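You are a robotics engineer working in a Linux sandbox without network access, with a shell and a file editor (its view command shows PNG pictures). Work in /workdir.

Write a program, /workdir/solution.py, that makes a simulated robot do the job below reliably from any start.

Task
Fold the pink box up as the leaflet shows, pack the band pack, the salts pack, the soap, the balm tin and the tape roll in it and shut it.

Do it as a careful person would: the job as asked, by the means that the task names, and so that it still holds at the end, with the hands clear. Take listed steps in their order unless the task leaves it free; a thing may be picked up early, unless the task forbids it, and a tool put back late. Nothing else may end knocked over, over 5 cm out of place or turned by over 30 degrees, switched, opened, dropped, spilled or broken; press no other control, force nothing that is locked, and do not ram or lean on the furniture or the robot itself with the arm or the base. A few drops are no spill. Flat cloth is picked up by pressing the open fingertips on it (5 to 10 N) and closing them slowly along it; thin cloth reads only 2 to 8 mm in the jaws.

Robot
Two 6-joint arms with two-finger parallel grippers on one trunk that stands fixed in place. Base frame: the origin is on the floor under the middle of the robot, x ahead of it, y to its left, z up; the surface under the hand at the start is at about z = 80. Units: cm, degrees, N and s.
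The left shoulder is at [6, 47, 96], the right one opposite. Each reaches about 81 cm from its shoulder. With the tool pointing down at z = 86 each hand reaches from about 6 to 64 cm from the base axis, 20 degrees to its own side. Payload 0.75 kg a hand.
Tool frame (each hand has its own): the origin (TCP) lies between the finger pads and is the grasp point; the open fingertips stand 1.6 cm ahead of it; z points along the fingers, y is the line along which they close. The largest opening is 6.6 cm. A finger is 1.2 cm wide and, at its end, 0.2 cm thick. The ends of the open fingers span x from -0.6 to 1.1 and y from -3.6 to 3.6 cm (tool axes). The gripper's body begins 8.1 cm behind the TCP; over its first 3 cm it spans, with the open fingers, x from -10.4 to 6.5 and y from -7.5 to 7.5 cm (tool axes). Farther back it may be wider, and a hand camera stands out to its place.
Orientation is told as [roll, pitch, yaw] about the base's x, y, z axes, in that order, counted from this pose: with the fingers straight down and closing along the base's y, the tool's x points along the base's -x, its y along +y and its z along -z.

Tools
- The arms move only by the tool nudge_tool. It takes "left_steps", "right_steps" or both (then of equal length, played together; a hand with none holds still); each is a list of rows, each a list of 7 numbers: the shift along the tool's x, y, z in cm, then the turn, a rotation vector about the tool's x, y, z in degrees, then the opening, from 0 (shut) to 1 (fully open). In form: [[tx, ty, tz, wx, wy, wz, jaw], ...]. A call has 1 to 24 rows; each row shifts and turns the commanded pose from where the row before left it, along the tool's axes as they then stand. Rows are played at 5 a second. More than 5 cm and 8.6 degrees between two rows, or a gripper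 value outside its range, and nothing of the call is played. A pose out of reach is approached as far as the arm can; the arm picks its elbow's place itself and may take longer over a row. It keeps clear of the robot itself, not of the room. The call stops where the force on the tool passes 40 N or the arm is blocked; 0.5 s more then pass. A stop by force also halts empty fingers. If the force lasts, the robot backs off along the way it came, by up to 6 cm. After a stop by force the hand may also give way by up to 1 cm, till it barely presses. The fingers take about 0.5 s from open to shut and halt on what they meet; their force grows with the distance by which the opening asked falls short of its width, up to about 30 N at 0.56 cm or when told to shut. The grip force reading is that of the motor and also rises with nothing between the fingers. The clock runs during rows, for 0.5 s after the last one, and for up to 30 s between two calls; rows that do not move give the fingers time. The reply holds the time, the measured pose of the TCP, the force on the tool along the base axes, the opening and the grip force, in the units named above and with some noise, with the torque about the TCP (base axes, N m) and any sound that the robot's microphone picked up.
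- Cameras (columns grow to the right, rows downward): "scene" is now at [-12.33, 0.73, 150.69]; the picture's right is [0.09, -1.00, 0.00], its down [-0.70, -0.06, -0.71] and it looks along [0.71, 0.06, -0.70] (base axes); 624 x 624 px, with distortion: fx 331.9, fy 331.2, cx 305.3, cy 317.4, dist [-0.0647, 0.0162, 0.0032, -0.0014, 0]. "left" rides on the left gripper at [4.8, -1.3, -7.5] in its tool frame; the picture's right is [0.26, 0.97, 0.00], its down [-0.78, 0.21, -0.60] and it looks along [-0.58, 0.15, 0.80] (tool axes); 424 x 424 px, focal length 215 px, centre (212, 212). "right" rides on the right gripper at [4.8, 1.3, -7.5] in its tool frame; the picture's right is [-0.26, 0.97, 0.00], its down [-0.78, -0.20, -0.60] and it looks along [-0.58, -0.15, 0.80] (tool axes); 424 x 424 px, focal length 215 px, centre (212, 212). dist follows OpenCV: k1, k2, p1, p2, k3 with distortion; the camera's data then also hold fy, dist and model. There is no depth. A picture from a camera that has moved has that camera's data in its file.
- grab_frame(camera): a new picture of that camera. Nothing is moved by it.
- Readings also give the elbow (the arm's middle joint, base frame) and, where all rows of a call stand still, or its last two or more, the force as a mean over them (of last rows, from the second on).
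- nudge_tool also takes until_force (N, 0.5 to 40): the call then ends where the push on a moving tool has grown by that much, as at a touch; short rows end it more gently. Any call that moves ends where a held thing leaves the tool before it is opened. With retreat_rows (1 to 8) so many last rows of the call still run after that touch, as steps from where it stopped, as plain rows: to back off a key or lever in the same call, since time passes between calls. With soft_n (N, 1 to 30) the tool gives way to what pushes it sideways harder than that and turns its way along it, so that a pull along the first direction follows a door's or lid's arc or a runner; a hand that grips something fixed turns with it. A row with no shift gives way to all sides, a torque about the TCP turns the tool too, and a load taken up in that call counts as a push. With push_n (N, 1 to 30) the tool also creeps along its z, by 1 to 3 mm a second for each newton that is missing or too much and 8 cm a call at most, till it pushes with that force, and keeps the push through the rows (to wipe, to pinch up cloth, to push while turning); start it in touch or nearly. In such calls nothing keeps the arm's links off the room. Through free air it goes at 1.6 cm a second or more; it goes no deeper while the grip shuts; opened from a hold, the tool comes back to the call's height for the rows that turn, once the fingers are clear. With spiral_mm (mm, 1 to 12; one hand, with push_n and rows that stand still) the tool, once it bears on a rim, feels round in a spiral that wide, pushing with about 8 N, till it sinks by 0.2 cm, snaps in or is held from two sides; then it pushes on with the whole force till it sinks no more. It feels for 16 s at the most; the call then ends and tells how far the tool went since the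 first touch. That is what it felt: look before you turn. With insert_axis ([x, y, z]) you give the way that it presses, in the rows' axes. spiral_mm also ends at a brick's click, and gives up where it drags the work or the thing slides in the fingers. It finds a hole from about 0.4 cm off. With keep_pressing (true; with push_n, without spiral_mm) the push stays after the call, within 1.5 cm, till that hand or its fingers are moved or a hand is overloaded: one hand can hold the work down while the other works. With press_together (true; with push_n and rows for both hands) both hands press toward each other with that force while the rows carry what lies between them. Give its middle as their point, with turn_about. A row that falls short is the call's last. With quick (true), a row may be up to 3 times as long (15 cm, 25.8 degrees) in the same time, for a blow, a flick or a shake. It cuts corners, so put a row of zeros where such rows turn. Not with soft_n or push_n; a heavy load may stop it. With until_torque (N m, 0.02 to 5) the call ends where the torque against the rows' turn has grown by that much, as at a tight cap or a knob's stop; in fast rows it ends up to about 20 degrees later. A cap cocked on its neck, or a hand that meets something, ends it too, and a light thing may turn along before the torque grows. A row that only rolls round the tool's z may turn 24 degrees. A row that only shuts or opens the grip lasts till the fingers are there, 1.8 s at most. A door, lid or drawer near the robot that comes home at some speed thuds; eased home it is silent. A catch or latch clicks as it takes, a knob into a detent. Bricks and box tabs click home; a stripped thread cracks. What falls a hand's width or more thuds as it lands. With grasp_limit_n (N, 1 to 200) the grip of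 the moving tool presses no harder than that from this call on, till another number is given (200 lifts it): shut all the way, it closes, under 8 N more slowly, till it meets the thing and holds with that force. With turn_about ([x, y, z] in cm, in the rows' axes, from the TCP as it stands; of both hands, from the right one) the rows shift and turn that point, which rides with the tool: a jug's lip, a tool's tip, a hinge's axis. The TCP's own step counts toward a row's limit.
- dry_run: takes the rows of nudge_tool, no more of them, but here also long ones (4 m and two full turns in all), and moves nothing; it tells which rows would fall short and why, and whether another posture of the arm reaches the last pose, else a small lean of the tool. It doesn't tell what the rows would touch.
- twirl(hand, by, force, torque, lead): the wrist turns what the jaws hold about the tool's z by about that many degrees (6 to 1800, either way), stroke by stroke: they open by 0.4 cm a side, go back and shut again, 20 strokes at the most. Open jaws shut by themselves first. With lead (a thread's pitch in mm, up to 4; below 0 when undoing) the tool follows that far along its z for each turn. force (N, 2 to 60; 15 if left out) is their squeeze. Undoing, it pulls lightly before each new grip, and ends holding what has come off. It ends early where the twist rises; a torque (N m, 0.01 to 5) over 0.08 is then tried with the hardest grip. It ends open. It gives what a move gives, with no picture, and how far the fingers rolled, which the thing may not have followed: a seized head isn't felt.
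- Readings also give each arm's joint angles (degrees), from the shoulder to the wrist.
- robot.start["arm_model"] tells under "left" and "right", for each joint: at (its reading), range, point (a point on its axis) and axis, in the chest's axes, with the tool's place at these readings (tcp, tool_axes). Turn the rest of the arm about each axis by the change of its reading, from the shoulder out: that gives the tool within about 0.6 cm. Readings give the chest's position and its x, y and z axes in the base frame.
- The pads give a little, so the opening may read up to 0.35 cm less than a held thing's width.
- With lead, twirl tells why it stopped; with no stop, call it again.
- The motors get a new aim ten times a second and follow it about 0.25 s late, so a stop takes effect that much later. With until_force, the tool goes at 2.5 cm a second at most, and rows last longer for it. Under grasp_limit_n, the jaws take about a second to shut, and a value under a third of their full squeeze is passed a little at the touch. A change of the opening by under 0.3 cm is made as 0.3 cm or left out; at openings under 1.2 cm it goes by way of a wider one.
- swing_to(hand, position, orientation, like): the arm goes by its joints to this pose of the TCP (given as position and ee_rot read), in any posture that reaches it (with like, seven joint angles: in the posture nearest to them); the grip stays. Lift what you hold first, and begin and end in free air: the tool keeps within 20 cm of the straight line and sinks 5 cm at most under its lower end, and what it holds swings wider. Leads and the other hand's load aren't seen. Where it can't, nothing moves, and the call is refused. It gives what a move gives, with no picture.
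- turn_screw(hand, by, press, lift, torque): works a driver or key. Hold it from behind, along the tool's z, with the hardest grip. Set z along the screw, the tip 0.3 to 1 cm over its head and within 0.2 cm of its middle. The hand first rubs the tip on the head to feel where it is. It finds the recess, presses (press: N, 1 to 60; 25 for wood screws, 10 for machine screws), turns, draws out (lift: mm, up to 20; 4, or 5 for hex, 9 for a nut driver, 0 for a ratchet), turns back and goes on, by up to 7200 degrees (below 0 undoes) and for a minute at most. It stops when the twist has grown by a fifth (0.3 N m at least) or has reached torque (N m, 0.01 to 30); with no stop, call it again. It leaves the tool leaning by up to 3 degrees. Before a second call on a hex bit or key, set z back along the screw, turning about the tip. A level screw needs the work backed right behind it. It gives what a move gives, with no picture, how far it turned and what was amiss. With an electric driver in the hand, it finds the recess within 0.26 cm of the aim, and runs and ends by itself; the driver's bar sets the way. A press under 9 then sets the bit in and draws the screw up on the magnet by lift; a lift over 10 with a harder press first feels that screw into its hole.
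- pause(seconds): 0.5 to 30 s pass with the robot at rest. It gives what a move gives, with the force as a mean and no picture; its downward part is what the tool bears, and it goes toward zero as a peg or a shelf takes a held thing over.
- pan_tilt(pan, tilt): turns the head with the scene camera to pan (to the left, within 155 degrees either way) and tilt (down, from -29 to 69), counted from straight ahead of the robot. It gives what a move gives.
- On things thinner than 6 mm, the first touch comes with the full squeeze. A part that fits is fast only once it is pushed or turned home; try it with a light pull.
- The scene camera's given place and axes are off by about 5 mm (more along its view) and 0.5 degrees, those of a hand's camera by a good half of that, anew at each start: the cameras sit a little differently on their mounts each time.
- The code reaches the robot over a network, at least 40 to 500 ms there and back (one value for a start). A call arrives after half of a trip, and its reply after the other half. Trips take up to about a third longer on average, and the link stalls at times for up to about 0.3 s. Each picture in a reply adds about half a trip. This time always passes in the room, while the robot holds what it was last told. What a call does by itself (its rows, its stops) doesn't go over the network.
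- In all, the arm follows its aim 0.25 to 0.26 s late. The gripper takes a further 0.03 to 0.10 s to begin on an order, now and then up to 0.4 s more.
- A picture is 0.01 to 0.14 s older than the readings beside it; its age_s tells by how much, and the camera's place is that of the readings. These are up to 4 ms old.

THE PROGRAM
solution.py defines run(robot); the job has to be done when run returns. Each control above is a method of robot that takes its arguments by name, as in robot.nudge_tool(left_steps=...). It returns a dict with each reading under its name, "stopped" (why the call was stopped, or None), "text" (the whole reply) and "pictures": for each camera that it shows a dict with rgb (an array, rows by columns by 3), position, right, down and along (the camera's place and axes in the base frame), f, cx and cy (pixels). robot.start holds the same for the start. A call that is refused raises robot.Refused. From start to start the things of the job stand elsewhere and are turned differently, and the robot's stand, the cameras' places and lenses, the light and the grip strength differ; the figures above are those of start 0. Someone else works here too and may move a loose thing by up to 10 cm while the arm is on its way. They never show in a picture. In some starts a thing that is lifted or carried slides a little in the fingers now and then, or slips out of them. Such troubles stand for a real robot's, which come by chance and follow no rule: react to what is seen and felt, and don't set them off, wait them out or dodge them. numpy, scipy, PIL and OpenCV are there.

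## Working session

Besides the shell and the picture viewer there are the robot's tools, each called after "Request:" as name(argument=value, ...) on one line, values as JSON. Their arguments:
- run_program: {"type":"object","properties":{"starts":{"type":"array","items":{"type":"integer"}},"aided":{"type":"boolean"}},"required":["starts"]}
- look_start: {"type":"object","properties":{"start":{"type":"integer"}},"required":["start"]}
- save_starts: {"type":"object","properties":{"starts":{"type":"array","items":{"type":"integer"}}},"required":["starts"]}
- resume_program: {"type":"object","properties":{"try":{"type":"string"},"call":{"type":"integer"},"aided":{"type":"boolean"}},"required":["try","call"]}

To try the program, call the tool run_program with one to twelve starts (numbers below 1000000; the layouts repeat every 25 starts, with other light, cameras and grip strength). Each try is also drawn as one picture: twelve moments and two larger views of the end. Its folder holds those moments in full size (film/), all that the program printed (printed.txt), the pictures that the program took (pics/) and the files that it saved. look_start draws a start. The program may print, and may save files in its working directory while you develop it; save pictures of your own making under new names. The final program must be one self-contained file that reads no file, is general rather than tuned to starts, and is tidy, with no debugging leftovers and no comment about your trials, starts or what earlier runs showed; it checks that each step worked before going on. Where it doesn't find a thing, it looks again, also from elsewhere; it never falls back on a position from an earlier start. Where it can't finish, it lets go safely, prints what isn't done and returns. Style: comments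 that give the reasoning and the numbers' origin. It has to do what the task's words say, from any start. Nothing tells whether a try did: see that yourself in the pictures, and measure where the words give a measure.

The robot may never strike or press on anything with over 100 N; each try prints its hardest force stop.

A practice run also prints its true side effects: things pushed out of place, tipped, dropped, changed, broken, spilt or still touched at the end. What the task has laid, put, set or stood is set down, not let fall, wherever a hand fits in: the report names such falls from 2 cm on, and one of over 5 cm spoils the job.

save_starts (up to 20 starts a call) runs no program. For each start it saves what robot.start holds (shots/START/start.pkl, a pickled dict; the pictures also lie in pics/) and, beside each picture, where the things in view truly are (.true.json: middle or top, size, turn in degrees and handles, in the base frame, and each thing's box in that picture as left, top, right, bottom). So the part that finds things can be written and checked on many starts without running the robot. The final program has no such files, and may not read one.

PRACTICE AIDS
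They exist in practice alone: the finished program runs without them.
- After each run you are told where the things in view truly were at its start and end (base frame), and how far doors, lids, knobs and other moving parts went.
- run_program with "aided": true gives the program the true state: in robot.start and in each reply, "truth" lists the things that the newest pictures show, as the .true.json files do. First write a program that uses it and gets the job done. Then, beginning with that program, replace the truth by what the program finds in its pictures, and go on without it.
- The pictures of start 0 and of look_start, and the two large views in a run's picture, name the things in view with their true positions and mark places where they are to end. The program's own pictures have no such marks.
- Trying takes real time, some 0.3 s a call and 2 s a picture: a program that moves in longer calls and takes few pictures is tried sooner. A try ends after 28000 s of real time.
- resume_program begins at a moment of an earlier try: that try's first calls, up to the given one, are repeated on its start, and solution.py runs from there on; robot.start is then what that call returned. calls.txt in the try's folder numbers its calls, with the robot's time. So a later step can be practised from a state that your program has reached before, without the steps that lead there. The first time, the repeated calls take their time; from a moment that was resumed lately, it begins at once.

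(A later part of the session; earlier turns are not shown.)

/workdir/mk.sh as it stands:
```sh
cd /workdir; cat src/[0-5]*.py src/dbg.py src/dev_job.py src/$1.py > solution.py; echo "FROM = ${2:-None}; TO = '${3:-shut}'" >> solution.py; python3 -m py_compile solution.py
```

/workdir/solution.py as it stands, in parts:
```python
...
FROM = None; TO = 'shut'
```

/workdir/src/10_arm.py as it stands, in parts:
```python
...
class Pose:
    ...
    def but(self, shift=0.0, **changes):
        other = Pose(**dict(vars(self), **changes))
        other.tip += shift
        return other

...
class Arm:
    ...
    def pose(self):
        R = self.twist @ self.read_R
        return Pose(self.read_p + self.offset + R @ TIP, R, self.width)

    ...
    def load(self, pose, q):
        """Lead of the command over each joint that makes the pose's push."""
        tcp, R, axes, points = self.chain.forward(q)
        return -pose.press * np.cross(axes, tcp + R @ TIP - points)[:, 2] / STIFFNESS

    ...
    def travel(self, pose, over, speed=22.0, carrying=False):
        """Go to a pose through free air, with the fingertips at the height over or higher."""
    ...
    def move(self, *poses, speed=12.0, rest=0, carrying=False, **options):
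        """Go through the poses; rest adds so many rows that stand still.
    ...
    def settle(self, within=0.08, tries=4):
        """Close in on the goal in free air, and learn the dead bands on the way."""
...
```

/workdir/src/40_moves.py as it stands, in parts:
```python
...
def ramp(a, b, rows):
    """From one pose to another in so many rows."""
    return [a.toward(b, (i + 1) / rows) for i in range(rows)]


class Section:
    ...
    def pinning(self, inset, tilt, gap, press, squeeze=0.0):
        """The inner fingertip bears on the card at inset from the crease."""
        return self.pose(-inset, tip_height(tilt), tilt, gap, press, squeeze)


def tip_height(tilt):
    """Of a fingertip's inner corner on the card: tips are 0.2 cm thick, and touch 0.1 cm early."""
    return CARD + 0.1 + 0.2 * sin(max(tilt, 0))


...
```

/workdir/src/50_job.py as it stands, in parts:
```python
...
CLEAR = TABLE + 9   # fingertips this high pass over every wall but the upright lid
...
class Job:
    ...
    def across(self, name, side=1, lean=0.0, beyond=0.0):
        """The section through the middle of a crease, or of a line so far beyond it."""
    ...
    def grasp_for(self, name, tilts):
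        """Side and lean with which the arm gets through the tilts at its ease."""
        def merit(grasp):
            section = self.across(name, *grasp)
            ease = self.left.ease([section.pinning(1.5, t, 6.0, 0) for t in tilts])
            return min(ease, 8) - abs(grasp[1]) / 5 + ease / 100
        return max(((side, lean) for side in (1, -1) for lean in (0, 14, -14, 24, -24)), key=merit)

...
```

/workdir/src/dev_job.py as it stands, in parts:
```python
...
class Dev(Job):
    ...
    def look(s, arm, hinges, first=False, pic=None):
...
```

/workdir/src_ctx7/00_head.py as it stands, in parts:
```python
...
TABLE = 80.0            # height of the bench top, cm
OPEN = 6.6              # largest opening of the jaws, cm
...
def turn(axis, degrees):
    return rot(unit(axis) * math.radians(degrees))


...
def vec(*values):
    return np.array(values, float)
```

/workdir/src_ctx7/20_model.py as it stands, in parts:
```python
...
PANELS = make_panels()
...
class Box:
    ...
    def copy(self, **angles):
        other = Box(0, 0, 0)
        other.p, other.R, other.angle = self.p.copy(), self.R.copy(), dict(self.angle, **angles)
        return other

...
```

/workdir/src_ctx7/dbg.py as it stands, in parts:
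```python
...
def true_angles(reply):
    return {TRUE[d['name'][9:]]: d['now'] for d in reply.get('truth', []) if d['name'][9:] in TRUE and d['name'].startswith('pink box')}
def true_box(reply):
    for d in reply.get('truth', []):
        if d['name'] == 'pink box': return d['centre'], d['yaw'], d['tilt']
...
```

Request:
run_program(starts=[0,1,3,5,10,12,14,21], aided=true)

```text
start 0: the program ran to its end; ended at 931 s after 367 calls; force stops 1, the hardest at 40 N; side effects: none; picture: runs/067_start0/film.png
truly, at the start (base frame, cm): pink box middle [44.4, 25.4, 80.1], turned -34.0 degrees; band pack middle [42.6, -4.0, 81.5], turned -84.0 degrees; pink box inside top [44.5, 25.6, 80.3], turned -34.0 degrees; salts pack middle [35.2, -4.2, 81.6], turned -91.0 degrees; soap middle [27.9, -4.6, 81.3], turned -85.0 degrees; balm tin middle [39.6, -13.9, 81.3], turned -87.0 degrees; tape roll middle [31.1, -14.4, 81.6], turned -87.0 degrees; dark goods tray middle [35.4, -9.0, 80.5], turned -87.0 degrees; add key middle [53.1, -10.5, 85.9], slid to -0.0 (shut 0.0, open 0.2); start key middle [53.1, -14.5, 85.9], slid to -0.0 (shut 0.0, open 0.2); clear key middle [53.1, -18.5, 85.9], slid to -0.0 (shut 0.0, open 0.2); hold timer middle [52.5, -14.5, 82.9], turned -90.0 degrees; pink box left front ear middle [27.1, 24.0, 80.1], turned to -0.0 degrees (shut 90.0, open 0.0); pink box wall top middle [37.0, 14.3, 80.1], turned to -0.0 degrees (shut 90.0, open 0.0); pink box front wall middle [38.5, 16.6, 80.1], turned to -0.0 degrees (shut 90.0, open 0.0); pink box inner wall middle [35.4, 12.0, 80.1], turned to -0.0 degrees (shut 90.0, open 0.0)
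truly, at the end (base frame, cm): pink box middle [36.9, 21.2, 80.2], turned -8.0 degrees; band pack middle [42.6, -4.0, 81.5], turned -84.0 degrees; pink box inside top [37.0, 21.4, 80.3], turned -8.0 degrees; salts pack middle [35.2, -4.2, 81.6], turned -91.0 degrees; soap middle [28.0, -4.6, 81.3], turned -85.0 degrees; balm tin middle [39.6, -14.0, 81.3], turned -87.0 degrees; tape roll middle [31.1, -14.4, 81.6], turned -87.0 degrees; pink box inner wall middle [34.8, 5.2, 80.2], turned to -0.1 degrees (shut 90.0, open 0.0); pink box wall top middle [35.2, 7.9, 80.2], turned to 0.2 degrees (shut 90.0, open 0.0); pink box front wall middle [35.5, 10.7, 80.2], turned to -0.0 degrees (shut 90.0, open 0.0); pink box right front ear middle [45.0, 11.6, 83.4], turned to 77.8 degrees (shut 90.0, open 0.0); pink box left front ear middle [27.4, 13.5, 82.6], turned to 67.7 degrees (shut 90.0, open 0.0); dark goods tray middle [35.4, -9.0, 80.5], turned -87.0 degrees; pink box right side middle [48.8, 19.6, 82.5], turned to 71.6 degrees (shut 90.0, open 0.0); pink box left side middle [25.9, 22.7, 82.6], turned to 90.0 degrees (shut 90.0, open 0.0); add key middle [53.1, -10.5, 85.9], slid to -0.0 (shut 0.0, open 0.2)
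truly, parts that move: add key slides from 0 (shut) to 2 (open) mm: -0 at the start, -0 to -0 on the way, -0 at the end; start key slides from 0 (shut) to 2 (open) mm: -0 at the start, -0 to -0 on the way, -0 at the end; clear key slides from 0 (shut) to 2 (open) mm: -0 at the start, -0 to -0 on the way, -0 at the end; pink box left front ear turns from 90 (shut) to 0 (open) degrees: -0 at the start, -51.5 to 122.2 on the way, 67.7 at the end; pink box wall top turns from 90 (shut) to 0 (open) degrees: -0 at the start, -0 to 0.6 on the way, 0.2 at the end; pink box front wall turns from 90 (shut) to 0 (open) degrees: -0 at the start, -0.1 to 0.7 on the way, -0 at the end; pink box inner wall turns from 90 (shut) to 0 (open) degrees: -0 at the start, -0.1 to 0.5 on the way, -0.1 at the end; pink box left side turns from 90 (shut) to 0 (open) degrees: 0 at the start, 0 to 152.5 on the way, 90 at the end

start 1: the program ran to its end; ended at 1487 s after 707 calls; force stops 1, the hardest at 47 N; side effects: none; picture: runs/067_start1/film.png
truly, at the start (base frame, cm): pink box middle [46.9, 27.0, 80.1], turned 32.0 degrees; band pack middle [43.5, 0.6, 81.5], turned -87.0 degrees; pink box inside top [46.8, 27.2, 80.3], turned 32.0 degrees; salts pack middle [36.1, 0.8, 81.6], turned -94.0 degrees; soap middle [28.8, 0.7, 81.3], turned -88.0 degrees; balm tin middle [40.0, -9.2, 81.3], turned -90.0 degrees; tape roll middle [31.5, -9.2, 81.6], turned -90.0 degrees; dark goods tray middle [36.0, -4.0, 80.5], turned -90.0 degrees; add key middle [53.1, -5.5, 85.9], slid to -0.0 (shut 0.0, open 0.2); start key middle [53.1, -9.5, 85.9], slid to -0.0 (shut 0.0, open 0.2); clear key middle [53.1, -13.5, 85.9], slid to -0.0 (shut 0.0, open 0.2); hold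 timer middle [52.5, -9.5, 82.9], turned -90.0 degrees; pink box left side middle [35.4, 19.9, 80.1], turned to 0.0 degrees (shut 90.0, open 0.0); pink box left front ear middle [41.0, 10.7, 80.1], turned to -0.0 degrees (shut 90.0, open 0.0); pink box left back ear middle [29.8, 28.9, 80.1], turned to 0.0 degrees (shut 90.0, open 0.0); strap ring middle [49.7, -19.5, 80.2], turned 0.0 degrees
truly, at the end (base frame, cm): pink box inside top [39.6, 22.5, 80.3], turned 1.0 degrees; pink box wall top middle [39.7, 14.5, 85.1], turned to 84.0 degrees (shut 90.0, open 0.0); pink box lid middle [39.6, 23.1, 84.9], turned to 93.4 degrees (shut 90.0, open 0.0); pink box lid flap middle [39.7, 15.3, 82.7], turned to 86.4 degrees (shut 90.0, open 0.0); pink box inner wall middle [39.7, 14.9, 82.7], turned to 95.1 degrees (shut 90.0, open 0.0); pink box front wall middle [39.7, 14.2, 82.6], turned to 89.4 degrees (shut 90.0, open 0.0); pink box left lid wing middle [29.3, 22.6, 83.0], turned to 103.0 degrees (shut 90.0, open 0.0); pink box left side middle [28.4, 22.2, 82.6], turned to 90.3 degrees (shut 90.0, open 0.0); pink box right side middle [50.7, 22.6, 82.6], turned to 89.4 degrees (shut 90.0, open 0.0); pink box back wall middle [39.4, 30.6, 82.6], turned to 87.7 degrees (shut 90.0, open 0.0); dark goods tray middle [36.0, -4.0, 80.5], turned -90.0 degrees; add key middle [53.1, -5.5, 85.9], slid to -0.0 (shut 0.0, open 0.2); start key middle [53.1, -9.5, 85.9], slid to -0.0 (shut 0.0, open 0.2); strap ring middle [49.7, -19.5, 80.2], turned 0.0 degrees; hold timer middle [52.5, -9.5, 82.9], turned -90.0 degrees; clear key middle [53.1, -13.5, 85.9], slid to -0.0 (shut 0.0, open 0.2)
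truly, parts that move: add key slides from 0 (shut) to 2 (open) mm: -0 at the start, -0 to -0 on the way, -0 at the end; start key slides from 0 (shut) to 2 (open) mm: -0 at the start, -0 to -0 on the way, -0 at the end; clear key slides from 0 (shut) to 2 (open) mm: -0 at the start, -0 to -0 on the way, -0 at the end; pink box left side turns from 90 (shut) to 0 (open) degrees: 0 at the start, 0 to 150.5 on the way, 90.3 at the end; pink box left front ear turns from 90 (shut) to 0 (open) degrees: -0 at the start, -44 to 149.6 on the way, 89.6 at the end; pink box left back ear turns from 90 (shut) to 0 (open) degrees: 0 at the start, -44 to 162.5 on the way, 92.8 at the end; pink box back wall turns from 90 (shut) to 0 (open) degrees: -0 at the start, -1.1 to 90.6 on the way, 87.7 at the end; pink box left lid wing turns from 90 (shut) to 0 (open) degrees: 0 at the start, 0 to 172 on the way, 103 at the end

start 3: the program ran to its end; ended at 1235 s after 738 calls; force stops 9, the hardest at 57 N; side effects: none; picture: runs/067_start3/film.png
truly, at the start (base frame, cm): pink box middle [44.5, 36.3, 80.1], turned -7.0 degrees; band pack middle [48.5, 5.6, 81.5], turned -87.0 degrees; pink box inside top [44.6, 36.5, 80.3], turned -7.0 degrees; salts pack middle [41.1, 5.8, 81.6], turned -94.0 degrees; soap middle [33.8, 5.7, 81.3], turned -88.0 degrees; balm tin middle [45.0, -4.2, 81.3], turned -90.0 degrees; tape roll middle [36.5, -4.2, 81.6], turned -90.0 degrees; dark goods tray middle [41.0, 1.0, 80.5], turned -90.0 degrees; pink box left front ear middle [29.7, 27.4, 80.1], turned to -0.0 degrees (shut 90.0, open 0.0); pink box front wall middle [43.2, 25.8, 80.1], turned to -0.0 degrees (shut 90.0, open 0.0); pink box left side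 middle [31.0, 38.1, 80.1], turned to 0.0 degrees (shut 90.0, open 0.0); pink box wall top middle [42.8, 23.0, 80.1], turned to -0.0 degrees (shut 90.0, open 0.0); add key middle [58.1, -0.5, 85.9], slid to -0.0 (shut 0.0, open 0.2); start key middle [58.1, -4.5, 85.9], slid to -0.0 (shut 0.0, open 0.2); pink box inner wall middle [42.4, 20.3, 80.1], turned to -0.0 degrees (shut 90.0, open 0.0); clear key middle [58.1, -8.5, 85.9], slid to -0.0 (shut 0.0, open 0.2)
truly, at the end (base frame, cm): pink box middle [40.7, 25.9, 80.1], turned 0.0 degrees; band pack middle [36.2, 29.5, 81.4], turned 0.0 degrees; pink box inside top [40.7, 26.1, 80.3], turned 0.0 degrees; salts pack middle [34.6, 23.6, 81.5], turned 1.0 degrees; soap middle [45.4, 29.2, 81.2], turned 1.0 degrees; balm tin middle [42.2, 23.6, 81.2], turned -40.0 degrees; tape roll middle [36.8, -3.0, 82.6], turned -49.0 degrees; pink box right side middle [51.9, 25.9, 82.6], turned to 88.9 degrees (shut 90.0, open 0.0); pink box wall top middle [40.7, 18.1, 85.1], turned to 83.7 degrees (shut 90.0, open 0.0); pink box inner wall middle [40.7, 18.5, 82.7], turned to 95.4 degrees (shut 90.0, open 0.0); pink box front wall middle [40.7, 17.8, 82.6], turned to 89.5 degrees (shut 90.0, open 0.0); pink box right back ear middle [49.2, 33.4, 82.7], turned to 95.8 degrees (shut 90.0, open 0.0); pink box back wall middle [40.8, 36.6, 80.1], turned to 0.0 degrees (shut 90.0, open 0.0); pink box left side middle [29.6, 26.0, 82.6], turned to 89.7 degrees (shut 90.0, open 0.0); pink box left back ear middle [32.4, 33.9, 82.6], turned to 88.4 degrees (shut 90.0, open 0.0); dark goods tray middle [41.8, 1.0, 80.5], turned -91.0 degrees
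truly, parts that move: pink box left front ear turns from 90 (shut) to 0 (open) degrees: -0 at the start, -40.9 to 154.1 on the way, 89.6 at the end; pink box front wall turns from 90 (shut) to 0 (open) degrees: -0 at the start, -0.1 to 113.9 on the way, 89.5 at the end; pink box left side turns from 90 (shut) to 0 (open) degrees: 0 at the start, 0 to 149.7 on the way, 89.7 at the end; pink box wall top turns from 90 (shut) to 0 (open) degrees: -0 at the start, -0 to 134.6 on the way, 83.7 at the end; add key slides from 0 (shut) to 2 (open) mm: -0 at the start, -0 to -0 on the way, -0 at the end; start key slides from 0 (shut) to 2 (open) mm: -0 at the start, -0 to -0 on the way, -0 at the end; pink box inner wall turns from 90 (shut) to 0 (open) degrees: -0 at the start, -1.6 to 109.2 on the way, 95.4 at the end; clear key slides from 0 (shut) to 2 (open) mm: -0 at the start, -0 to -0 on the way, -0 at the end

start 5: the program ran to its end; ended at 1397 s after 723 calls; force stops 6, the hardest at 50 N; side effects: none; picture: runs/067_start5/film.png
truly, at the start (base frame, cm): pink box middle [41.3, 26.7, 80.1], turned 3.0 degrees; band pack middle [43.5, -4.4, 81.5], turned -87.0 degrees; pink box inside top [41.3, 26.9, 80.3], turned 3.0 degrees; salts pack middle [36.1, -4.2, 81.6], turned -94.0 degrees; soap middle [28.8, -4.3, 81.3], turned -88.0 degrees; balm tin middle [40.0, -14.2, 81.3], turned -90.0 degrees; tape roll middle [31.5, -14.2, 81.6], turned -90.0 degrees; dark goods tray middle [36.0, -9.0, 80.5], turned -90.0 degrees; add key middle [53.1, -10.5, 85.9], slid to -0.0 (shut 0.0, open 0.2); start key middle [53.1, -14.5, 85.9], slid to -0.0 (shut 0.0, open 0.2); clear key middle [53.1, -18.5, 85.9], slid to -0.0 (shut 0.0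, open 0.2); hold timer middle [52.5, -14.5, 82.9], turned -90.0 degrees; pink box left front ear middle [28.3, 15.2, 80.1], turned to -0.0 degrees (shut 90.0, open 0.0); pink box front wall middle [41.9, 16.1, 80.1], turned to -0.0 degrees (shut 90.0, open 0.0); pink box left side middle [27.7, 25.9, 80.1], turned to 0.0 degrees (shut 90.0, open 0.0); pink box wall top middle [42.0, 13.3, 80.1], turned to -0.0 degrees (shut 90.0, open 0.0)
truly, at the end (base frame, cm): pink box wall top middle [38.7, 13.4, 85.1], turned to 85.0 degrees (shut 90.0, open 0.0); pink box lid middle [39.1, 22.0, 85.5], turned to 89.4 degrees (shut 90.0, open 0.0); pink box lid flap middle [38.7, 14.2, 83.9], turned to 89.5 degrees (shut 90.0, open 0.0); pink box inner wall middle [38.7, 13.7, 82.7], turned to 94.2 degrees (shut 90.0, open 0.0); pink box front wall middle [38.6, 13.0, 82.6], turned to 89.4 degrees (shut 90.0, open 0.0); pink box left lid wing middle [28.4, 22.0, 83.6], turned to 90.9 degrees (shut 90.0, open 0.0); pink box left side middle [27.9, 21.7, 82.6], turned to 89.7 degrees (shut 90.0, open 0.0); pink box right side middle [50.2, 20.7, 82.6], turned to 89.7 degrees (shut 90.0, open 0.0); pink box back wall middle [39.4, 29.5, 82.6], turned to 87.2 degrees (shut 90.0, open 0.0); strap ring middle [49.7, -24.5, 80.2], turned 0.0 degrees; clear key middle [53.1, -18.5, 85.9], slid to -0.0 (shut 0.0, open 0.2); dark goods tray middle [36.2, -9.0, 80.5], turned -90.0 degrees; add key middle [53.1, -10.5, 85.9], slid to -0.0 (shut 0.0, open 0.2); start key middle [53.1, -14.5, 85.9], slid to -0.0 (shut 0.0, open 0.2); hold timer middle [52.5, -14.5, 82.9], turned -90.0 degrees; middle bench drawer middle [45.0, 25.0, 66.8], slid to 0.0 (shut 0.0, open 36.0)
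truly, parts that move: add key slides from 0 (shut) to 2 (open) mm: -0 at the start, -0 to -0 on the way, -0 at the end; start key slides from 0 (shut) to 2 (open) mm: -0 at the start, -0 to -0 on the way, -0 at the end; clear key slides from 0 (shut) to 2 (open) mm: -0 at the start, -0 to -0 on the way, -0 at the end; pink box left front ear turns from 90 (shut) to 0 (open) degrees: -0 at the start, -50.6 to 142.4 on the way, 89.6 at the end; pink box front wall turns from 90 (shut) to 0 (open) degrees: -0 at the start, -0.1 to 90.5 on the way, 89.4 at the end; pink box left side turns from 90 (shut) to 0 (open) degrees: 0 at the start, 0 to 152.3 on the way, 89.7 at the end; pink box wall top turns from 90 (shut) to 0 (open) degrees: -0 at the start, -0 to 145.4 on the way, 85 at the end; pink box inner wall turns from 90 (shut) to 0 (open) degrees: -0 at the start, -1.4 to 100.6 on the way, 94.2 at the end

start 10: the program ran to its end; ended at 190 s after 89 calls; force stops 7, the hardest at 46 N; side effects: kit box is still touched; kit box left side is still touched; picture: runs/067_start10/film.png
truly, at the start (base frame, cm): pink box middle [48.8, 10.9, 80.1], turned -8.0 degrees; band pack middle [47.1, -16.3, 81.5], turned -87.0 degrees; pink box inside top [48.8, 11.0, 80.3], turned -8.0 degrees; salts pack middle [39.7, -16.1, 81.6], turned -94.0 degrees; soap middle [32.4, -16.1, 81.3], turned -88.0 degrees; balm tin middle [43.6, -26.1, 81.3], turned -90.0 degrees; tape roll middle [35.1, -26.1, 81.6], turned -90.0 degrees; pink box left front ear middle [33.7, 2.2, 80.1], turned to -0.0 degrees (shut 90.0, open 0.0); pink box left side middle [35.3, 12.9, 80.1], turned to 0.0 degrees (shut 90.0, open 0.0); pink box left back ear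 middle [36.9, 23.3, 80.1], turned to 0.0 degrees (shut 90.0, open 0.0); dark goods tray middle [39.6, -20.9, 80.5], turned -90.0 degrees; pink box front wall middle [47.2, 0.3, 80.1], turned to -0.0 degrees (shut 90.0, open 0.0); pink box wall top middle [46.8, -2.4, 80.1], turned to -0.0 degrees (shut 90.0, open 0.0); pink box inner wall middle [46.4, -5.1, 80.1], turned to -0.0 degrees (shut 90.0, open 0.0); pink box back wall middle [50.3, 21.4, 80.1], turned to -0.0 degrees (shut 90.0, open 0.0); add key middle [58.1, -20.5, 85.9], slid to -0.0 (shut 0.0, open 0.2)
truly, at the end (base frame, cm): pink box middle [54.6, 9.4, 80.2], turned -5.0 degrees; band pack middle [47.1, -16.3, 81.5], turned -87.0 degrees; pink box inside top [54.6, 9.6, 80.3], turned -5.0 degrees; salts pack middle [39.7, -16.1, 81.6], turned -94.0 degrees; soap middle [32.4, -16.1, 81.3], turned -88.0 degrees; balm tin middle [43.6, -26.1, 81.3], turned -90.0 degrees; tape roll middle [35.1, -26.1, 81.6], turned -90.0 degrees; pink box left side middle [43.0, 10.5, 82.6], turned to 79.5 degrees (shut 90.0, open 0.0); pink box left back ear middle [44.0, 21.0, 82.6], turned to 0.0 degrees (shut 90.0, open 0.0); pink box left front ear middle [42.0, -0.2, 82.6], turned to -0.0 degrees (shut 90.0, open 0.0); pink box back wall middle [55.5, 20.0, 80.2], turned to -0.0 degrees (shut 90.0, open 0.0); pink box front wall middle [53.6, -1.1, 80.2], turned to 0.1 degrees (shut 90.0, open 0.0); middle bench drawer middle [50.0, 15.0, 66.8], slid to 0.0 (shut 0.0, open 36.0); pink box wall top middle [53.4, -3.9, 80.2], turned to -0.0 degrees (shut 90.0, open 0.0); pink box left lid wing middle [43.9, 31.5, 80.2], turned to 0.0 degrees (shut 90.0, open 0.0); pink box inner wall middle [53.1, -6.6, 80.2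], turned to 0.0 degrees (shut 90.0, open 0.0)
truly, parts that move: pink box left front ear turns from 90 (shut) to 0 (open) degrees: -0 at the start, -0 to -0 on the way, -0 at the end; pink box left side turns from 90 (shut) to 0 (open) degrees: 0 at the start, 0 to 79.5 on the way, 79.5 at the end; pink box left back ear turns from 90 (shut) to 0 (open) degrees: 0 at the start, 0 to 0 on the way, 0 at the end; pink box front wall turns from 90 (shut) to 0 (open) degrees: -0 at the start, -0 to 0.2 on the way, 0.1 at the end; pink box wall top turns from 90 (shut) to 0 (open) degrees: -0 at the start, -0 to -0 on the way, -0 at the end; pink box inner wall turns from 90 (shut) to 0 (open) degrees: -0 at the start, -0 to -0 on the way, 0 at the end; pink box back wall turns from 90 (shut) to 0 (open) degrees: -0 at the start, -0.1 to 0.1 on the way, -0 at the end; add key slides from 0 (shut) to 2 (open) mm: -0 at the start, -0 to -0 on the way, -0 at the end

start 12: the program ran to its end; ended at 478 s after 227 calls; force stops 2, the hardest at 48 N; side effects: kit box left front ear is still touched; picture: runs/067_start12/film.png
truly, at the start (base frame, cm): pink box middle [37.5, 15.6, 80.1], turned -12.0 degrees; band pack middle [43.4, -15.1, 81.5], turned -88.0 degrees; pink box inside top [37.5, 15.8, 80.3], turned -12.0 degrees; salts pack middle [36.0, -14.8, 81.6], turned -95.0 degrees; soap middle [28.7, -14.8, 81.3], turned -89.0 degrees; balm tin middle [39.7, -24.9, 81.3], turned -91.0 degrees; tape roll middle [31.2, -24.8, 81.6], turned -91.0 degrees; pink box wall top middle [34.7, 2.5, 80.1], turned to -0.0 degrees (shut 90.0, open 0.0); pink box front wall middle [35.3, 5.2, 80.1], turned to -0.0 degrees (shut 90.0, open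 0.0); pink box left front ear middle [22.0, 7.9, 80.1], turned to -0.0 degrees (shut 90.0, open 0.0); pink box inner wall middle [34.2, -0.2, 80.1], turned to -0.0 degrees (shut 90.0, open 0.0); pink box left side middle [24.2, 18.4, 80.1], turned to 0.0 degrees (shut 90.0, open 0.0); dark goods tray middle [35.8, -19.6, 80.5], turned -91.0 degrees; pink box right front ear middle [48.6, 2.3, 80.1], turned to -0.0 degrees (shut 90.0, open 0.0); add key middle [53.1, -20.5, 85.9], slid to -0.0 (shut 0.0, open 0.2); start key middle [53.1, -24.5, 85.9], slid to -0.0 (shut 0.0, open 0.2)
truly, at the end (base frame, cm): pink box middle [30.2, 19.7, 80.2], turned -6.0 degrees; band pack middle [43.4, -15.1, 81.5], turned -88.0 degrees; pink box inside top [30.2, 19.8, 80.3], turned -6.0 degrees; salts pack middle [36.0, -14.8, 81.6], turned -95.0 degrees; soap middle [28.7, -14.8, 81.3], turned -89.0 degrees; balm tin middle [39.7, -24.9, 81.3], turned -91.0 degrees; tape roll middle [31.2, -24.8, 81.6], turned -91.0 degrees; pink box right side middle [41.3, 18.4, 82.6], turned to 88.4 degrees (shut 90.0, open 0.0); pink box right front ear middle [41.1, 7.8, 82.6], turned to -18.6 degrees (shut 90.0, open 0.0); pink box right back ear middle [43.3, 28.7, 82.6], turned to -18.7 degrees (shut 90.0, open 0.0); pink box front wall middle [29.0, 9.1, 80.2], turned to 0.0 degrees (shut 90.0, open 0.0); pink box back wall middle [31.3, 30.2, 80.1], turned to -0.0 degrees (shut 90.0, open 0.0); pink box wall top middle [28.7, 6.3, 80.2], turned to 0.0 degrees (shut 90.0, open 0.0); pink box inner wall middle [28.4, 3.6, 80.2], turned to -0.0 degrees (shut 90.0, open 0.0); middle bench drawer middle [45.0, 15.0, 66.8], slid to 0.0 (shut 0.0, open 36.0); pink box left side middle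 [19.1, 20.9, 82.6], turned to 89.5 degrees (shut 90.0, open 0.0)
truly, parts that move: pink box wall top turns from 90 (shut) to 0 (open) degrees: -0 at the start, -0 to -0 on the way, 0 at the end; pink box front wall turns from 90 (shut) to 0 (open) degrees: -0 at the start, -0 to 0.1 on the way, 0 at the end; pink box left front ear turns from 90 (shut) to 0 (open) degrees: -0 at the start, -47 to -0 on the way, -24.1 at the end; pink box inner wall turns from 90 (shut) to 0 (open) degrees: -0 at the start, -0 to -0 on the way, -0 at the end; pink box left side turns from 90 (shut) to 0 (open) degrees: 0 at the start, 0 to 151.3 on the way, 89.5 at the end; pink box right front ear turns from 90 (shut) to 0 (open) degrees: -0 at the start, -42.8 to 0.1 on the way, -18.6 at the end; add key slides from 0 (shut) to 2 (open) mm: -0 at the start, -0 to -0 on the way, -0 at the end; start key slides from 0 (shut) to 2 (open) mm: -0 at the start, -0 to -0 on the way, -0 at the end

start 14: the program ran to its end; ended at 220 s after 94 calls; force stops 5, the hardest at 40 N; side effects: kit box is still touched; picture: runs/067_start14/film.png
truly, at the start (base frame, cm): pink box middle [48.3, 23.1, 80.1], turned -30.0 degrees; band pack middle [52.2, -5.7, 81.5], turned -87.0 degrees; pink box inside top [48.3, 23.2, 80.3], turned -30.0 degrees; salts pack middle [44.8, -5.5, 81.6], turned -94.0 degrees; soap middle [37.5, -5.5, 81.3], turned -88.0 degrees; balm tin middle [48.7, -15.5, 81.3], turned -90.0 degrees; tape roll middle [40.2, -15.4, 81.6], turned -90.0 degrees; pink box inner wall middle [40.2, 9.1, 80.1], turned to -0.0 degrees (shut 90.0, open 0.0); pink box wall top middle [41.5, 11.5, 80.1], turned to -0.0 degrees (shut 90.0, open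 0.0); pink box left front ear middle [31.1, 20.6, 80.1], turned to -0.0 degrees (shut 90.0, open 0.0); pink box front wall middle [42.9, 13.9, 80.1], turned to -0.0 degrees (shut 90.0, open 0.0); dark goods tray middle [44.7, -10.3, 80.5], turned -90.0 degrees; pink box left side middle [36.5, 29.9, 80.1], turned to 0.0 degrees (shut 90.0, open 0.0); pink box right front ear middle [54.7, 7.0, 80.1], turned to -0.0 degrees (shut 90.0, open 0.0); add key middle [63.1, -10.5, 85.9], slid to -0.0 (shut 0.0, open 0.2); start key middle [63.1, -14.5, 85.9], slid to -0.0 (shut 0.0, open 0.2)
truly, at the end (base frame, cm): pink box middle [52.5, 21.1, 80.1], turned -34.0 degrees; band pack middle [52.2, -5.8, 81.5], turned -87.0 degrees; pink box inside top [52.6, 21.2, 80.3], turned -34.0 degrees; salts pack middle [44.8, -5.5, 81.6], turned -94.0 degrees; soap middle [37.5, -5.6, 81.3], turned -88.0 degrees; balm tin middle [48.6, -15.5, 81.3], turned -90.0 degrees; tape roll middle [40.1, -15.5, 81.6], turned -90.0 degrees; pink box left side middle [43.0, 27.4, 82.6], turned to 84.5 degrees (shut 90.0, open 0.0); pink box left front ear middle [36.8, 18.7, 82.6], turned to -7.2 degrees (shut 90.0, open 0.0); pink box left back ear middle [48.6, 36.4, 82.6], turned to -7.2 degrees (shut 90.0, open 0.0); pink box front wall middle [46.6, 12.2, 80.2], turned to 0.1 degrees (shut 90.0, open 0.0); pink box back wall middle [58.4, 29.9, 80.1], turned to 0.0 degrees (shut 90.0, open 0.0); pink box wall top middle [45.1, 9.9, 80.2], turned to -0.0 degrees (shut 90.0, open 0.0); middle bench drawer middle [55.0, 25.0, 66.8], slid to 0.0 (shut 0.0, open 36.0); pink box inner wall middle [43.6, 7.6, 80.2], turned to 0.0 degrees (shut 90.0, open 0.0); pink box left lid wing middle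 [53.7, 45.6, 80.2], turned to 1.3 degrees (shut 90.0, open 0.0)
truly, parts that move: pink box inner wall turns from 90 (shut) to 0 (open) degrees: -0 at the start, -0 to -0 on the way, 0 at the end; pink box wall top turns from 90 (shut) to 0 (open) degrees: -0 at the start, -0.1 to -0 on the way, -0 at the end; pink box left front ear turns from 90 (shut) to 0 (open) degrees: -0 at the start, -20 to -0 on the way, -7.2 at the end; pink box front wall turns from 90 (shut) to 0 (open) degrees: -0 at the start, -0 to 0.3 on the way, 0.1 at the end; pink box left side turns from 90 (shut) to 0 (open) degrees: 0 at the start, 0 to 143.3 on the way, 84.5 at the end; pink box right front ear turns from 90 (shut) to 0 (open) degrees: -0 at the start, -0 to -0 on the way, 0 at the end; add key slides from 0 (shut) to 2 (open) mm: -0 at the start, -0 to -0 on the way, -0 at the end; start key slides from 0 (shut) to 2 (open) mm: -0 at the start, -0 to -0 on the way, -0 at the end

start 21: the program ran to its end; ended at 1424 s after 796 calls; force stops 0; side effects: none; picture: runs/067_start21/film.png
truly, at the start (base frame, cm): pink box middle [49.8, 25.8, 80.1], turned 36.0 degrees; band pack middle [53.5, -4.4, 81.5], turned -87.0 degrees; pink box inside top [49.7, 26.0, 80.3], turned 36.0 degrees; salts pack middle [46.1, -4.2, 81.6], turned -94.0 degrees; soap middle [38.8, -4.3, 81.3], turned -88.0 degrees; balm tin middle [50.0, -14.2, 81.3], turned -90.0 degrees; tape roll middle [41.5, -14.2, 81.6], turned -90.0 degrees; dark goods tray middle [46.0, -9.0, 80.5], turned -90.0 degrees; pink box left front ear middle [45.1, 9.1, 80.1], turned to -0.0 degrees (shut 90.0, open 0.0); pink box left side middle [38.8, 17.8, 80.1], turned to 0.0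 degrees (shut 90.0, open 0.0); pink box left back ear middle [32.6, 26.4, 80.1], turned to 0.0 degrees (shut 90.0, open 0.0); add key middle [63.1, -10.5, 85.9], slid to -0.0 (shut 0.0, open 0.2); start key middle [63.1, -14.5, 85.9], slid to -0.0 (shut 0.0, open 0.2); hold timer middle [62.5, -14.5, 82.9], turned -90.0 degrees; clear key middle [63.1, -18.5, 85.9], slid to -0.0 (shut 0.0, open 0.2); pink box left lid wing middle [27.2, 35.4, 80.1], turned to 0.0 degrees (shut 90.0, open 0.0)
truly, at the end (base frame, cm): pink box inside top [40.1, 23.3, 80.3], turned 2.0 degrees; pink box wall top middle [40.3, 15.3, 85.1], turned to 84.7 degrees (shut 90.0, open 0.0); pink box lid middle [40.0, 23.9, 85.1], turned to 92.0 degrees (shut 90.0, open 0.0); pink box lid flap middle [40.3, 16.1, 83.1], turned to 87.6 degrees (shut 90.0, open 0.0); pink box inner wall middle [40.3, 15.7, 82.7], turned to 94.4 degrees (shut 90.0, open 0.0); pink box front wall middle [40.3, 15.0, 82.6], turned to 89.4 degrees (shut 90.0, open 0.0); pink box left lid wing middle [29.8, 23.2, 83.3], turned to 103.0 degrees (shut 90.0, open 0.0); pink box left side middle [29.0, 22.9, 82.6], turned to 91.5 degrees (shut 90.0, open 0.0); pink box right side middle [51.2, 23.5, 82.6], turned to 89.6 degrees (shut 90.0, open 0.0); pink box back wall middle [39.8, 31.4, 82.6], turned to 87.7 degrees (shut 90.0, open 0.0); dark goods tray middle [46.0, -9.0, 80.5], turned -90.0 degrees; strap ring middle [59.7, -24.5, 80.2], turned 0.0 degrees; add key middle [63.1, -10.4, 85.9], slid to -0.0 (shut 0.0, open 0.2); clear key middle [63.0, -18.4, 85.9], slid to -0.0 (shut 0.0, open 0.2); middle bench drawer middle [55.0, 25.0, 66.8], slid to 0.0 (shut 0.0, open 36.0); start key middle [63.1, -14.4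, 85.9], slid to -0.0 (shut 0.0, open 0.2)
truly, parts that move: pink box left front ear turns from 90 (shut) to 0 (open) degrees: -0 at the start, -50.1 to 145.8 on the way, 89.6 at the end; pink box left side turns from 90 (shut) to 0 (open) degrees: 0 at the start, 0 to 152.1 on the way, 91.5 at the end; pink box left back ear turns from 90 (shut) to 0 (open) degrees: 0 at the start, -50 to 164.4 on the way, 94.2 at the end; add key slides from 0 (shut) to 2 (open) mm: -0 at the start, -0 to -0 on the way, -0 at the end; start key slides from 0 (shut) to 2 (open) mm: -0 at the start, -0 to -0 on the way, -0 at the end; clear key slides from 0 (shut) to 2 (open) mm: -0 at the start, -0 to -0 on the way, -0 at the end; pink box left lid wing turns from 90 (shut) to 0 (open) degrees: 0 at the start, 0 to 172 on the way, 103 at the end; pink box back wall turns from 90 (shut) to 0 (open) degrees: -0 at the start, -1 to 90.7 on the way, 87.7 at the end
```

```bash
cd /workdir; cat seq.py | head -30; python3 seq.py 067 1 | cut -c1-900
```

```text
import sys,re,glob
for d in sorted(glob.glob('/workdir/runs/%s_*'%sys.argv[1])):
    out=[]; last=None
    for l in open(d+'/printed.txt'):
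        m=re.match(r'look \d+ q(\S+) .*\) (.*)',l)
        if m and m.group(2).strip():
            kv=re.findall(r'([a-z +-]+)=(-?\d+)',m.group(2)); k=kv[0][0].strip()
            out.append((('\n  '+k+': ') if k!=last else '')+'/'.join(v for _,v in kv)); last=k
        m=re.match(r'\s+pinch tilt (\S+) slid (\S+) spare (\S+) amiss (\S+)',l)
        if m and float(m.group(1))<0: out.append('[%s %.1f %.1f]'%(m.group(1),float(m.group(2)),float(m.group(3))))
        m=re.search(r'STOP.*at (\d+) N',l)
        if m: out.append('STOP'+m.group(1))
    print(d[-12:],' '.join(out).replace('\n ',' |') if len(sys.argv)>2 else ' '.join(out))
s/067_start0  | side-: 0 [-2.5 0.2 -0.3] 0 [-2.5 0.1 -0.3] 23 49 86 91 91 89  | side+: 0 [-2.5 0.7 -0.6] 2 [-1.9 0.5 -0.3] 19 37 STOP40 40 43 46 81 88 88  | front ear+: -11/88 79/71  | back ear+: -9/71 72/71  | side-: 89 91  | front ear-: -22/91 68/77  | back ear-: -21/77 76/74  | side-: 74 90  | top: 0/0 [-2.4 0.1 0.2] 0/-0 [-2.5 0.0 0.2] 0/-0 [-2.5 0.0 0.0] 0/-0 [-2.5 0.2 0.1] 0/0 [-2.4 0.1 0.1] 0/0 [-2.5 0.2 -0.1] 0/-0 [-2.5 0.1 -0.1] 0/-0 [-2.5 0.1 -0.0] 0/-0 [-2.4 0.1 0.0] 0/-0 [-2.5 0.2 0.1] 0/-0 [-2.5 -0.0 0.1] 0/-0 [-2.5 0.2 0.1] 0/-0 [-2.5 0.3 0.1] 0/-0 [-2.5 0.1 -0.1] 0/-0 [-2.5 0.0 0.1] 0/-0 [-2.5 0.1 -0.0]
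s/067_start1  | side-: 0 [-2.5 0.3 -0.1] 7 [-0.8 0.0 -0.2] 19 37 74 90 90 90  | side+: 0 [-2.5 0.2 0.1] 7 [-0.8 -0.0 0.2] 26 53 87 93  | front ear+: -35/93 81/76  | back ear+: -20/76 71/76  | side-: 89 90  | front ear-: -21/90 82/74  | back ear-: -17/74 76/72  | side-: 72 89  | top: 0/0 [-2.5 0.0 0.5] 13/-1 24/-1 42/1 73/2  | front: -0 [-2.5 0.2 -0.2] 19 31 39  | side+: 78 91  | side-: 83 90  | front: 37 90/81/98 89/84/95  | back ear+: 70/89 95/89  | wing+: 0 [-2.4 0.1 0.2] 0 [-2.5 0.0 0.5] 10 24 96  | flap: 0 [-2.4 -0.0 0.1] 0 [-2.5 0.0 0.1] 0 [-2.5 0.0 0.1] 0 [-2.5 -0.0 0.1] 0 [-2.5 -0.0 0.3] 0 [-2.5 0.0 0.1] 0 [-2.5 -0.0 -0.1] 0 [-2.5 0.0 -0.2] 8 [-0.5 0.0 0.1] 33 60  | side-: 90 90  | back ear-: 75/90 94/90  | wing-: 1 [-2.3 0.2 -0.5] STOP47 26 85 70 103  | side-: 90 90  | flap: 60  | back: 27/-0/67 88/93/86
/067_start10  | side-: 0 [-2.5 0.4 0.1] STOP44 0 STOP46 [-2.5 1.4 -1.0] 0 [-2.1 0.3 0.1] 1 [-1.8 0.6 -0.5] 18 36 STOP44 40 STOP40 41 STOP40 42 STOP40 44 STOP40 44
/067_start12  | side-: 0 [-2.5 0.1 -0.5] 4 [-1.4 0.2 -0.4] STOP48 20 36 STOP47 47 84 90 90 90  | side+: 0 [-2.5 0.3 0.0] 0 [-2.5 0.3 0.1] 0 [-2.5 0.2 0.2] 0 [-2.5 0.5 -0.2] 0 [-2.5 0.4 -0.2] 0 [-2.5 0.2 -0.0] 0 [-2.5 0.2 -0.1] 0 [-2.5 0.3 -0.1] 0 [-2.5 0.6 -0.4] 0 [-2.5 0.5 -0.4] 0 [-2.5 0.5 -0.2] 0 [-2.5 0.3 -0.3] 0 [-2.5 0.6 -0.5] 5 [-1.4 0.1 0.2] 22 57
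/067_start14  | side-: 0 [-2.5 0.1 -0.3] 3 [-1.8 0.3 -0.5] 6 [-0.9 0.2 -0.5] 16 32 STOP40 32 STOP40 37 STOP40 40 STOP40 45 STOP40 48 84
/067_start21  | side-: 0 [-2.5 0.3 -0.1] 7 [-0.8 0.1 -0.2] 22 32 78 90 90 91  | side+: 0 [-2.5 0.1 0.0] 7 [-0.8 0.0 0.1] 20 38 80 89  | front ear+: -21/89 77/72  | back ear+: -15/72 74/72  | side-: 90 90  | front ear-: -26/90 77/73  | back ear-: -26/73 76/73  | side-: 73 91  | top: 0/0 [-2.5 0.3 0.0] 4/-1 [-1.8 0.2 0.1] 13/0 21/0 28/2 43/2 71/2  | front: -0 [-2.5 0.9 -1.0] 0 [-2.0 0.1 -0.2] 17 29 51  | side+: 78 89  | side-: 80 92  | front: 49 90/82/97 89/84/95  | back ear+: 72/90 96/89  | wing+: 1 [-2.2 0.4 -0.0] 11 28 90 75 103  | flap: 0 [-2.4 0.0 0.0] 0 [-2.5 0.1 0.2] 0 [-2.5 0.1 -0.1] 0 [-2.4 -0.0 -0.3] 0 [-2.5 -0.0 0.1] 0 [-2.5 -0.0 0.1] 0 [-2.5 0.0 -0.0] 0 [-2.5 0.2 0.1] 0 [-2.4 -0.0 0.1] 1 [-2.3 -0.0 0.1] 2 [-2.1 0.0 0.1] 30 71  | side-: 92 91  | back ear-: 76/91 94/91  | wing-: 0 [-2.5 0.1 -0.4] 25 84 103  | side-: 91 92  | flap: 71  | back: 27/-0/75 88/92/88
s/067_start3  | side-: 0 [-2.5 0.3 -0.7] STOP44 2 [-1.9 0.1 -0.4] STOP47 19 STOP47 35 STOP47 47 85 89 89 81  | side+: 0 [-2.5 0.1 0.2] 0 [-2.5 -0.0 0.2] 0 [-2.5 0.2 0.2] 15 35 STOP40 64 87 90  | front ear+: -25/90 78/74  | back ear+: -16/74 74/73  | side-: 81 89  | front ear-: -20/89 78/75  | back ear-: -18/75 74/72  | side-: 72 90  | top: 1/1 [-2.1 0.2 0.3] 12/-1 22/-1 33/0 75/1  | front: -0 [-2.5 0.1 -0.0] 19 30 62  | side+: 73 91  | side-: 73 90  | front: 61 90/70/108 90/84/96  | back ear+: 73/89 96/89  | wing+: 0 [-2.5 0.3 -0.0] 2 [-1.9 0.2 0.0] 3 [-1.9 0.1 0.2] 3 [-1.8 0.0 0.3] 3 [-1.8 0.1 0.1] 3 [-1.7 0.0 0.3] 18 52 102  | flap: 0 [-2.4 0.5 -0.2] 1 [-2.4 0.5 -0.2] 1 [-2.3 0.6 -0.1] 20 71  | side-: 90 90  | back ear-: 74/90 97/90  | wing-: 0 [-2.5 0.3 -0.5] STOP50 26 STOP46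 35 STOP57 44 STOP51 47 97  | side-: 90 90
s/067_start5  | side-: 0 [-2.5 0.1 -0.1] 23 47 86 91 91 91  | side+: 0 [-2.5 0.2 -0.1] 0 [-2.5 0.4 -0.2] 0 [-2.5 0.1 0.2] 0 [-2.5 0.3 -0.1] 6 [-0.9 0.0 0.2] 23 50 86 93  | front ear+: -35/93 80/76  | back ear+: -19/76 74/76  | side-: 90 90  | front ear-: -26/90 61/77 77/76  | back ear-: -21/76 62/78  | side-: 78 92  | top: 0/0 [-2.5 0.1 0.3] 3/-1 [-2.0 0.0 0.2] 13/-1 23/-1 35/0 84/2  | front: -0 [-2.5 0.5 -0.3] 20 41  | side+: 82 91  | side-: 83 89  | front: 38 90/81/98 89/84/95  | back ear+: 74/90 96/89  | wing+: 1 [-2.2 0.2 0.1] 3 [-1.7 0.2 0.2] 4 [-1.6 0.0 0.2] 17 47 97  | flap: 0 [-2.5 0.8 -0.4] 1 [-1.9 0.0 0.2] 0 [-2.1 0.2 0.3] 2 [-1.5 0.0 0.5] 24 81  | side-: 90 91  | back ear-: 62/91 75/89 92/89  | wing-: 0 STOP43 [-2.5 0.6 -0.7] STOP46 24 STOP44 STOP40 25 STOP50 91 STOP42 91  | side-: 89 90  | flap: 80  | back: 30/-0/81 87/89/90
```

```bash
cd /workdir && cat > src/x15.py <<'E'
def attempt(J, name, grasp, tilt, press, pinch, groups, tow=0):
    arm = J.left
    length = PANELS[name].length
    tb = true_box(J.robot.last)
    if tb: J.box.p, J.box.R = vec(*tb[0][:2], TABLE), turn(Z, tb[1])
    s = J.across(name, *grasp); o0 = s.origin.copy()
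    inset = min(1.5, OPEN - 0.55 - length)
    print('--', name, tilt, press, pinch, tow)
    def rep(text):
        now = arm.pose(); sg = np.sign(now.R[:, 1] @ s.out)
        rt = math.degrees(math.asin(now.R[2, 1] * sg)); tb = true_box(arm.reply)
        sh = (vec(*tb[0][:2], TABLE) - J.box.p) @ s.out if tb else 0
        i, o = (now.tip + k * sg * now.gap / 2 * now.R[:, 1] - o0 for k in (-1, 1))
        th = true_angles(arm.reply).get(name, np.nan)
        print('rt %.1f th %.1f w %.2f u %.2f v %.2f box %.1f gf %.0f F%s' % (rt, th, now.gap, i @ s.out, i[2] - tip_height(rt), sh, arm.reply['left_finger_force'], np.round(arm.reply['left_force']).astype(int)), np.degrees(arm.q)[:5].round(1), np.degrees(arm.q_command - arm.q)[:5].round(1))
        return th
    arm.travel(s.pose(1.2 - inset, 4, tilt, OPEN), 84); arm.move(s.pose(1.2 - inset, 1.6, tilt, OPEN), s.pose(-inset, 1.1, tilt, OPEN)); arm.settle(0.12, 2)
    arm.move(*ramp(arm.goal, s.pinning(inset, tilt, OPEN, 5), 3)); rep('')
    arm.move(*ramp(arm.goal, s.pinning(inset, tilt, OPEN, press), 3)); rep('')
    arm.move(arm.goal.but(squeeze=1.6), rest=4, grasp_limit_n=pinch); rep('pinch')
    now = arm.pose()
    s.origin += s.out * ((now.tip - s.origin) @ s.out - now.gap / 2 + inset)
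    arm.goal = s.pinning(inset, tilt, now.gap, press, 1)
    for tilts in groups:
        arm.move(*[s.pinning(inset - tow * min(1, (t + 2) / 8), t, now.gap, press, 1) for t in tilts], speed=6.5)
        if rep('t') < 1: break
    arm.move(s.pinning(inset, 0, now.gap + .4, 6))
    arm.move(s.pose(-inset, 1.1, 0, OPEN), s.pose(-inset, 2, 0, OPEN))
def script(J):
    J.load(*FROM)
    for name in ('side+', 'side-'):
        grasp = J.grasp_for(name, range(-3, 58, 10))
        if name == 'side-': J.left.travel(J.across(name, *grasp).pose(-2, 7.5, 0, OPEN), CLEAR); J.look(J.left, [])
        attempt(J, name, grasp, -2.5, 17, 11, [[0], [3], [6], [8], [10], [12], [14], [17], [21, 25]])
E
sh mk.sh x15 "('058_start10','flat')"
```

```text
(no output)
```

Request:
resume_program(try="058_start10", call=56, aided=true)

```text
start 10: the program ran to its end; ended at 172 s after 40 calls; force stops 0; side effects: none; picture: runs/068_start10/film.png
truly, at the start (base frame, cm): pink box middle [48.8, 10.9, 80.1], turned -8.0 degrees; band pack middle [47.1, -16.3, 81.5], turned -87.0 degrees; pink box inside top [48.8, 11.0, 80.3], turned -8.0 degrees; salts pack middle [39.7, -16.1, 81.6], turned -94.0 degrees; soap middle [32.4, -16.1, 81.3], turned -88.0 degrees; balm tin middle [43.6, -26.1, 81.3], turned -90.0 degrees; tape roll middle [35.1, -26.1, 81.6], turned -90.0 degrees; pink box left front ear middle [33.7, 2.2, 80.1], turned to -0.0 degrees (shut 90.0, open 0.0); pink box left side middle [35.3, 12.9, 80.1], turned to 0.0 degrees (shut 90.0, open 0.0); pink box left back ear middle [36.9, 23.3, 80.1], turned to 0.0 degrees (shut 90.0, open 0.0); dark goods tray middle [39.6, -20.9, 80.5], turned -90.0 degrees; pink box front wall middle [47.2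, 0.3, 80.1], turned to -0.0 degrees (shut 90.0, open 0.0); pink box wall top middle [46.8, -2.4, 80.1], turned to -0.0 degrees (shut 90.0, open 0.0); pink box inner wall middle [46.4, -5.1, 80.1], turned to -0.0 degrees (shut 90.0, open 0.0); pink box back wall middle [50.3, 21.4, 80.1], turned to -0.0 degrees (shut 90.0, open 0.0); add key middle [58.1, -20.5, 85.9], slid to -0.0 (shut 0.0, open 0.2)
truly, at the end (base frame, cm): pink box middle [39.4, 20.7, 80.2], turned -1.0 degrees; band pack middle [47.1, -16.3, 81.5], turned -87.0 degrees; pink box inside top [39.4, 20.8, 80.3], turned -1.0 degrees; salts pack middle [39.7, -16.1, 81.6], turned -94.0 degrees; soap middle [32.4, -16.1, 81.3], turned -88.0 degrees; balm tin middle [43.6, -26.1, 81.3], turned -90.0 degrees; tape roll middle [35.1, -26.1, 81.6], turned -90.0 degrees; pink box left side middle [28.1, 20.9, 82.6], turned to 85.6 degrees (shut 90.0, open 0.0); pink box left back ear middle [27.2, 31.3, 82.5], turned to -23.7 degrees (shut 90.0, open 0.0); pink box left front ear middle [26.7, 10.4, 82.5], turned to -23.7 degrees (shut 90.0, open 0.0); pink box back wall middle [39.7, 31.3, 80.2], turned to 0.0 degrees (shut 90.0, open 0.0); pink box front wall middle [39.2, 10.0, 80.2], turned to 0.0 degrees (shut 90.0, open 0.0); pink box wall top middle [39.2, 7.3, 80.2], turned to 0.0 degrees (shut 90.0, open 0.0); pink box left lid wing middle [27.3, 42.0, 80.2], turned to 0.0 degrees (shut 90.0, open 0.0); pink box inner wall middle [39.1, 4.5, 80.2], turned to -0.0 degrees (shut 90.0, open 0.0); pink box lid middle [39.9, 41.4, 80.1], turned to -0.0 degrees (shut 90.0, open 0.0)
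truly, parts that move: pink box left front ear turns from 90 (shut) to 0 (open) degrees: -0 at the start, -23.7 to -0 on the way, -23.7 at the end; pink box left side turns from 90 (shut) to 0 (open) degrees: 0 at the start, 0 to 86.2 on the way, 85.6 at the end; pink box left back ear turns from 90 (shut) to 0 (open) degrees: 0 at the start, -23.7 to 0 on the way, -23.7 at the end; pink box front wall turns from 90 (shut) to 0 (open) degrees: -0 at the start, -0 to 0.1 on the way, 0 at the end; pink box wall top turns from 90 (shut) to 0 (open) degrees: -0 at the start, -0 to -0 on the way, 0 at the end; pink box inner wall turns from 90 (shut) to 0 (open) degrees: -0 at the start, -0 to -0 on the way, -0 at the end; pink box back wall turns from 90 (shut) to 0 (open) degrees: -0 at the start, -0 to -0 on the way, 0 at the end; add key slides from 0 (shut) to 2 (open) mm: -0 at the start, -0 to -0 on the way, -0 at the end
```

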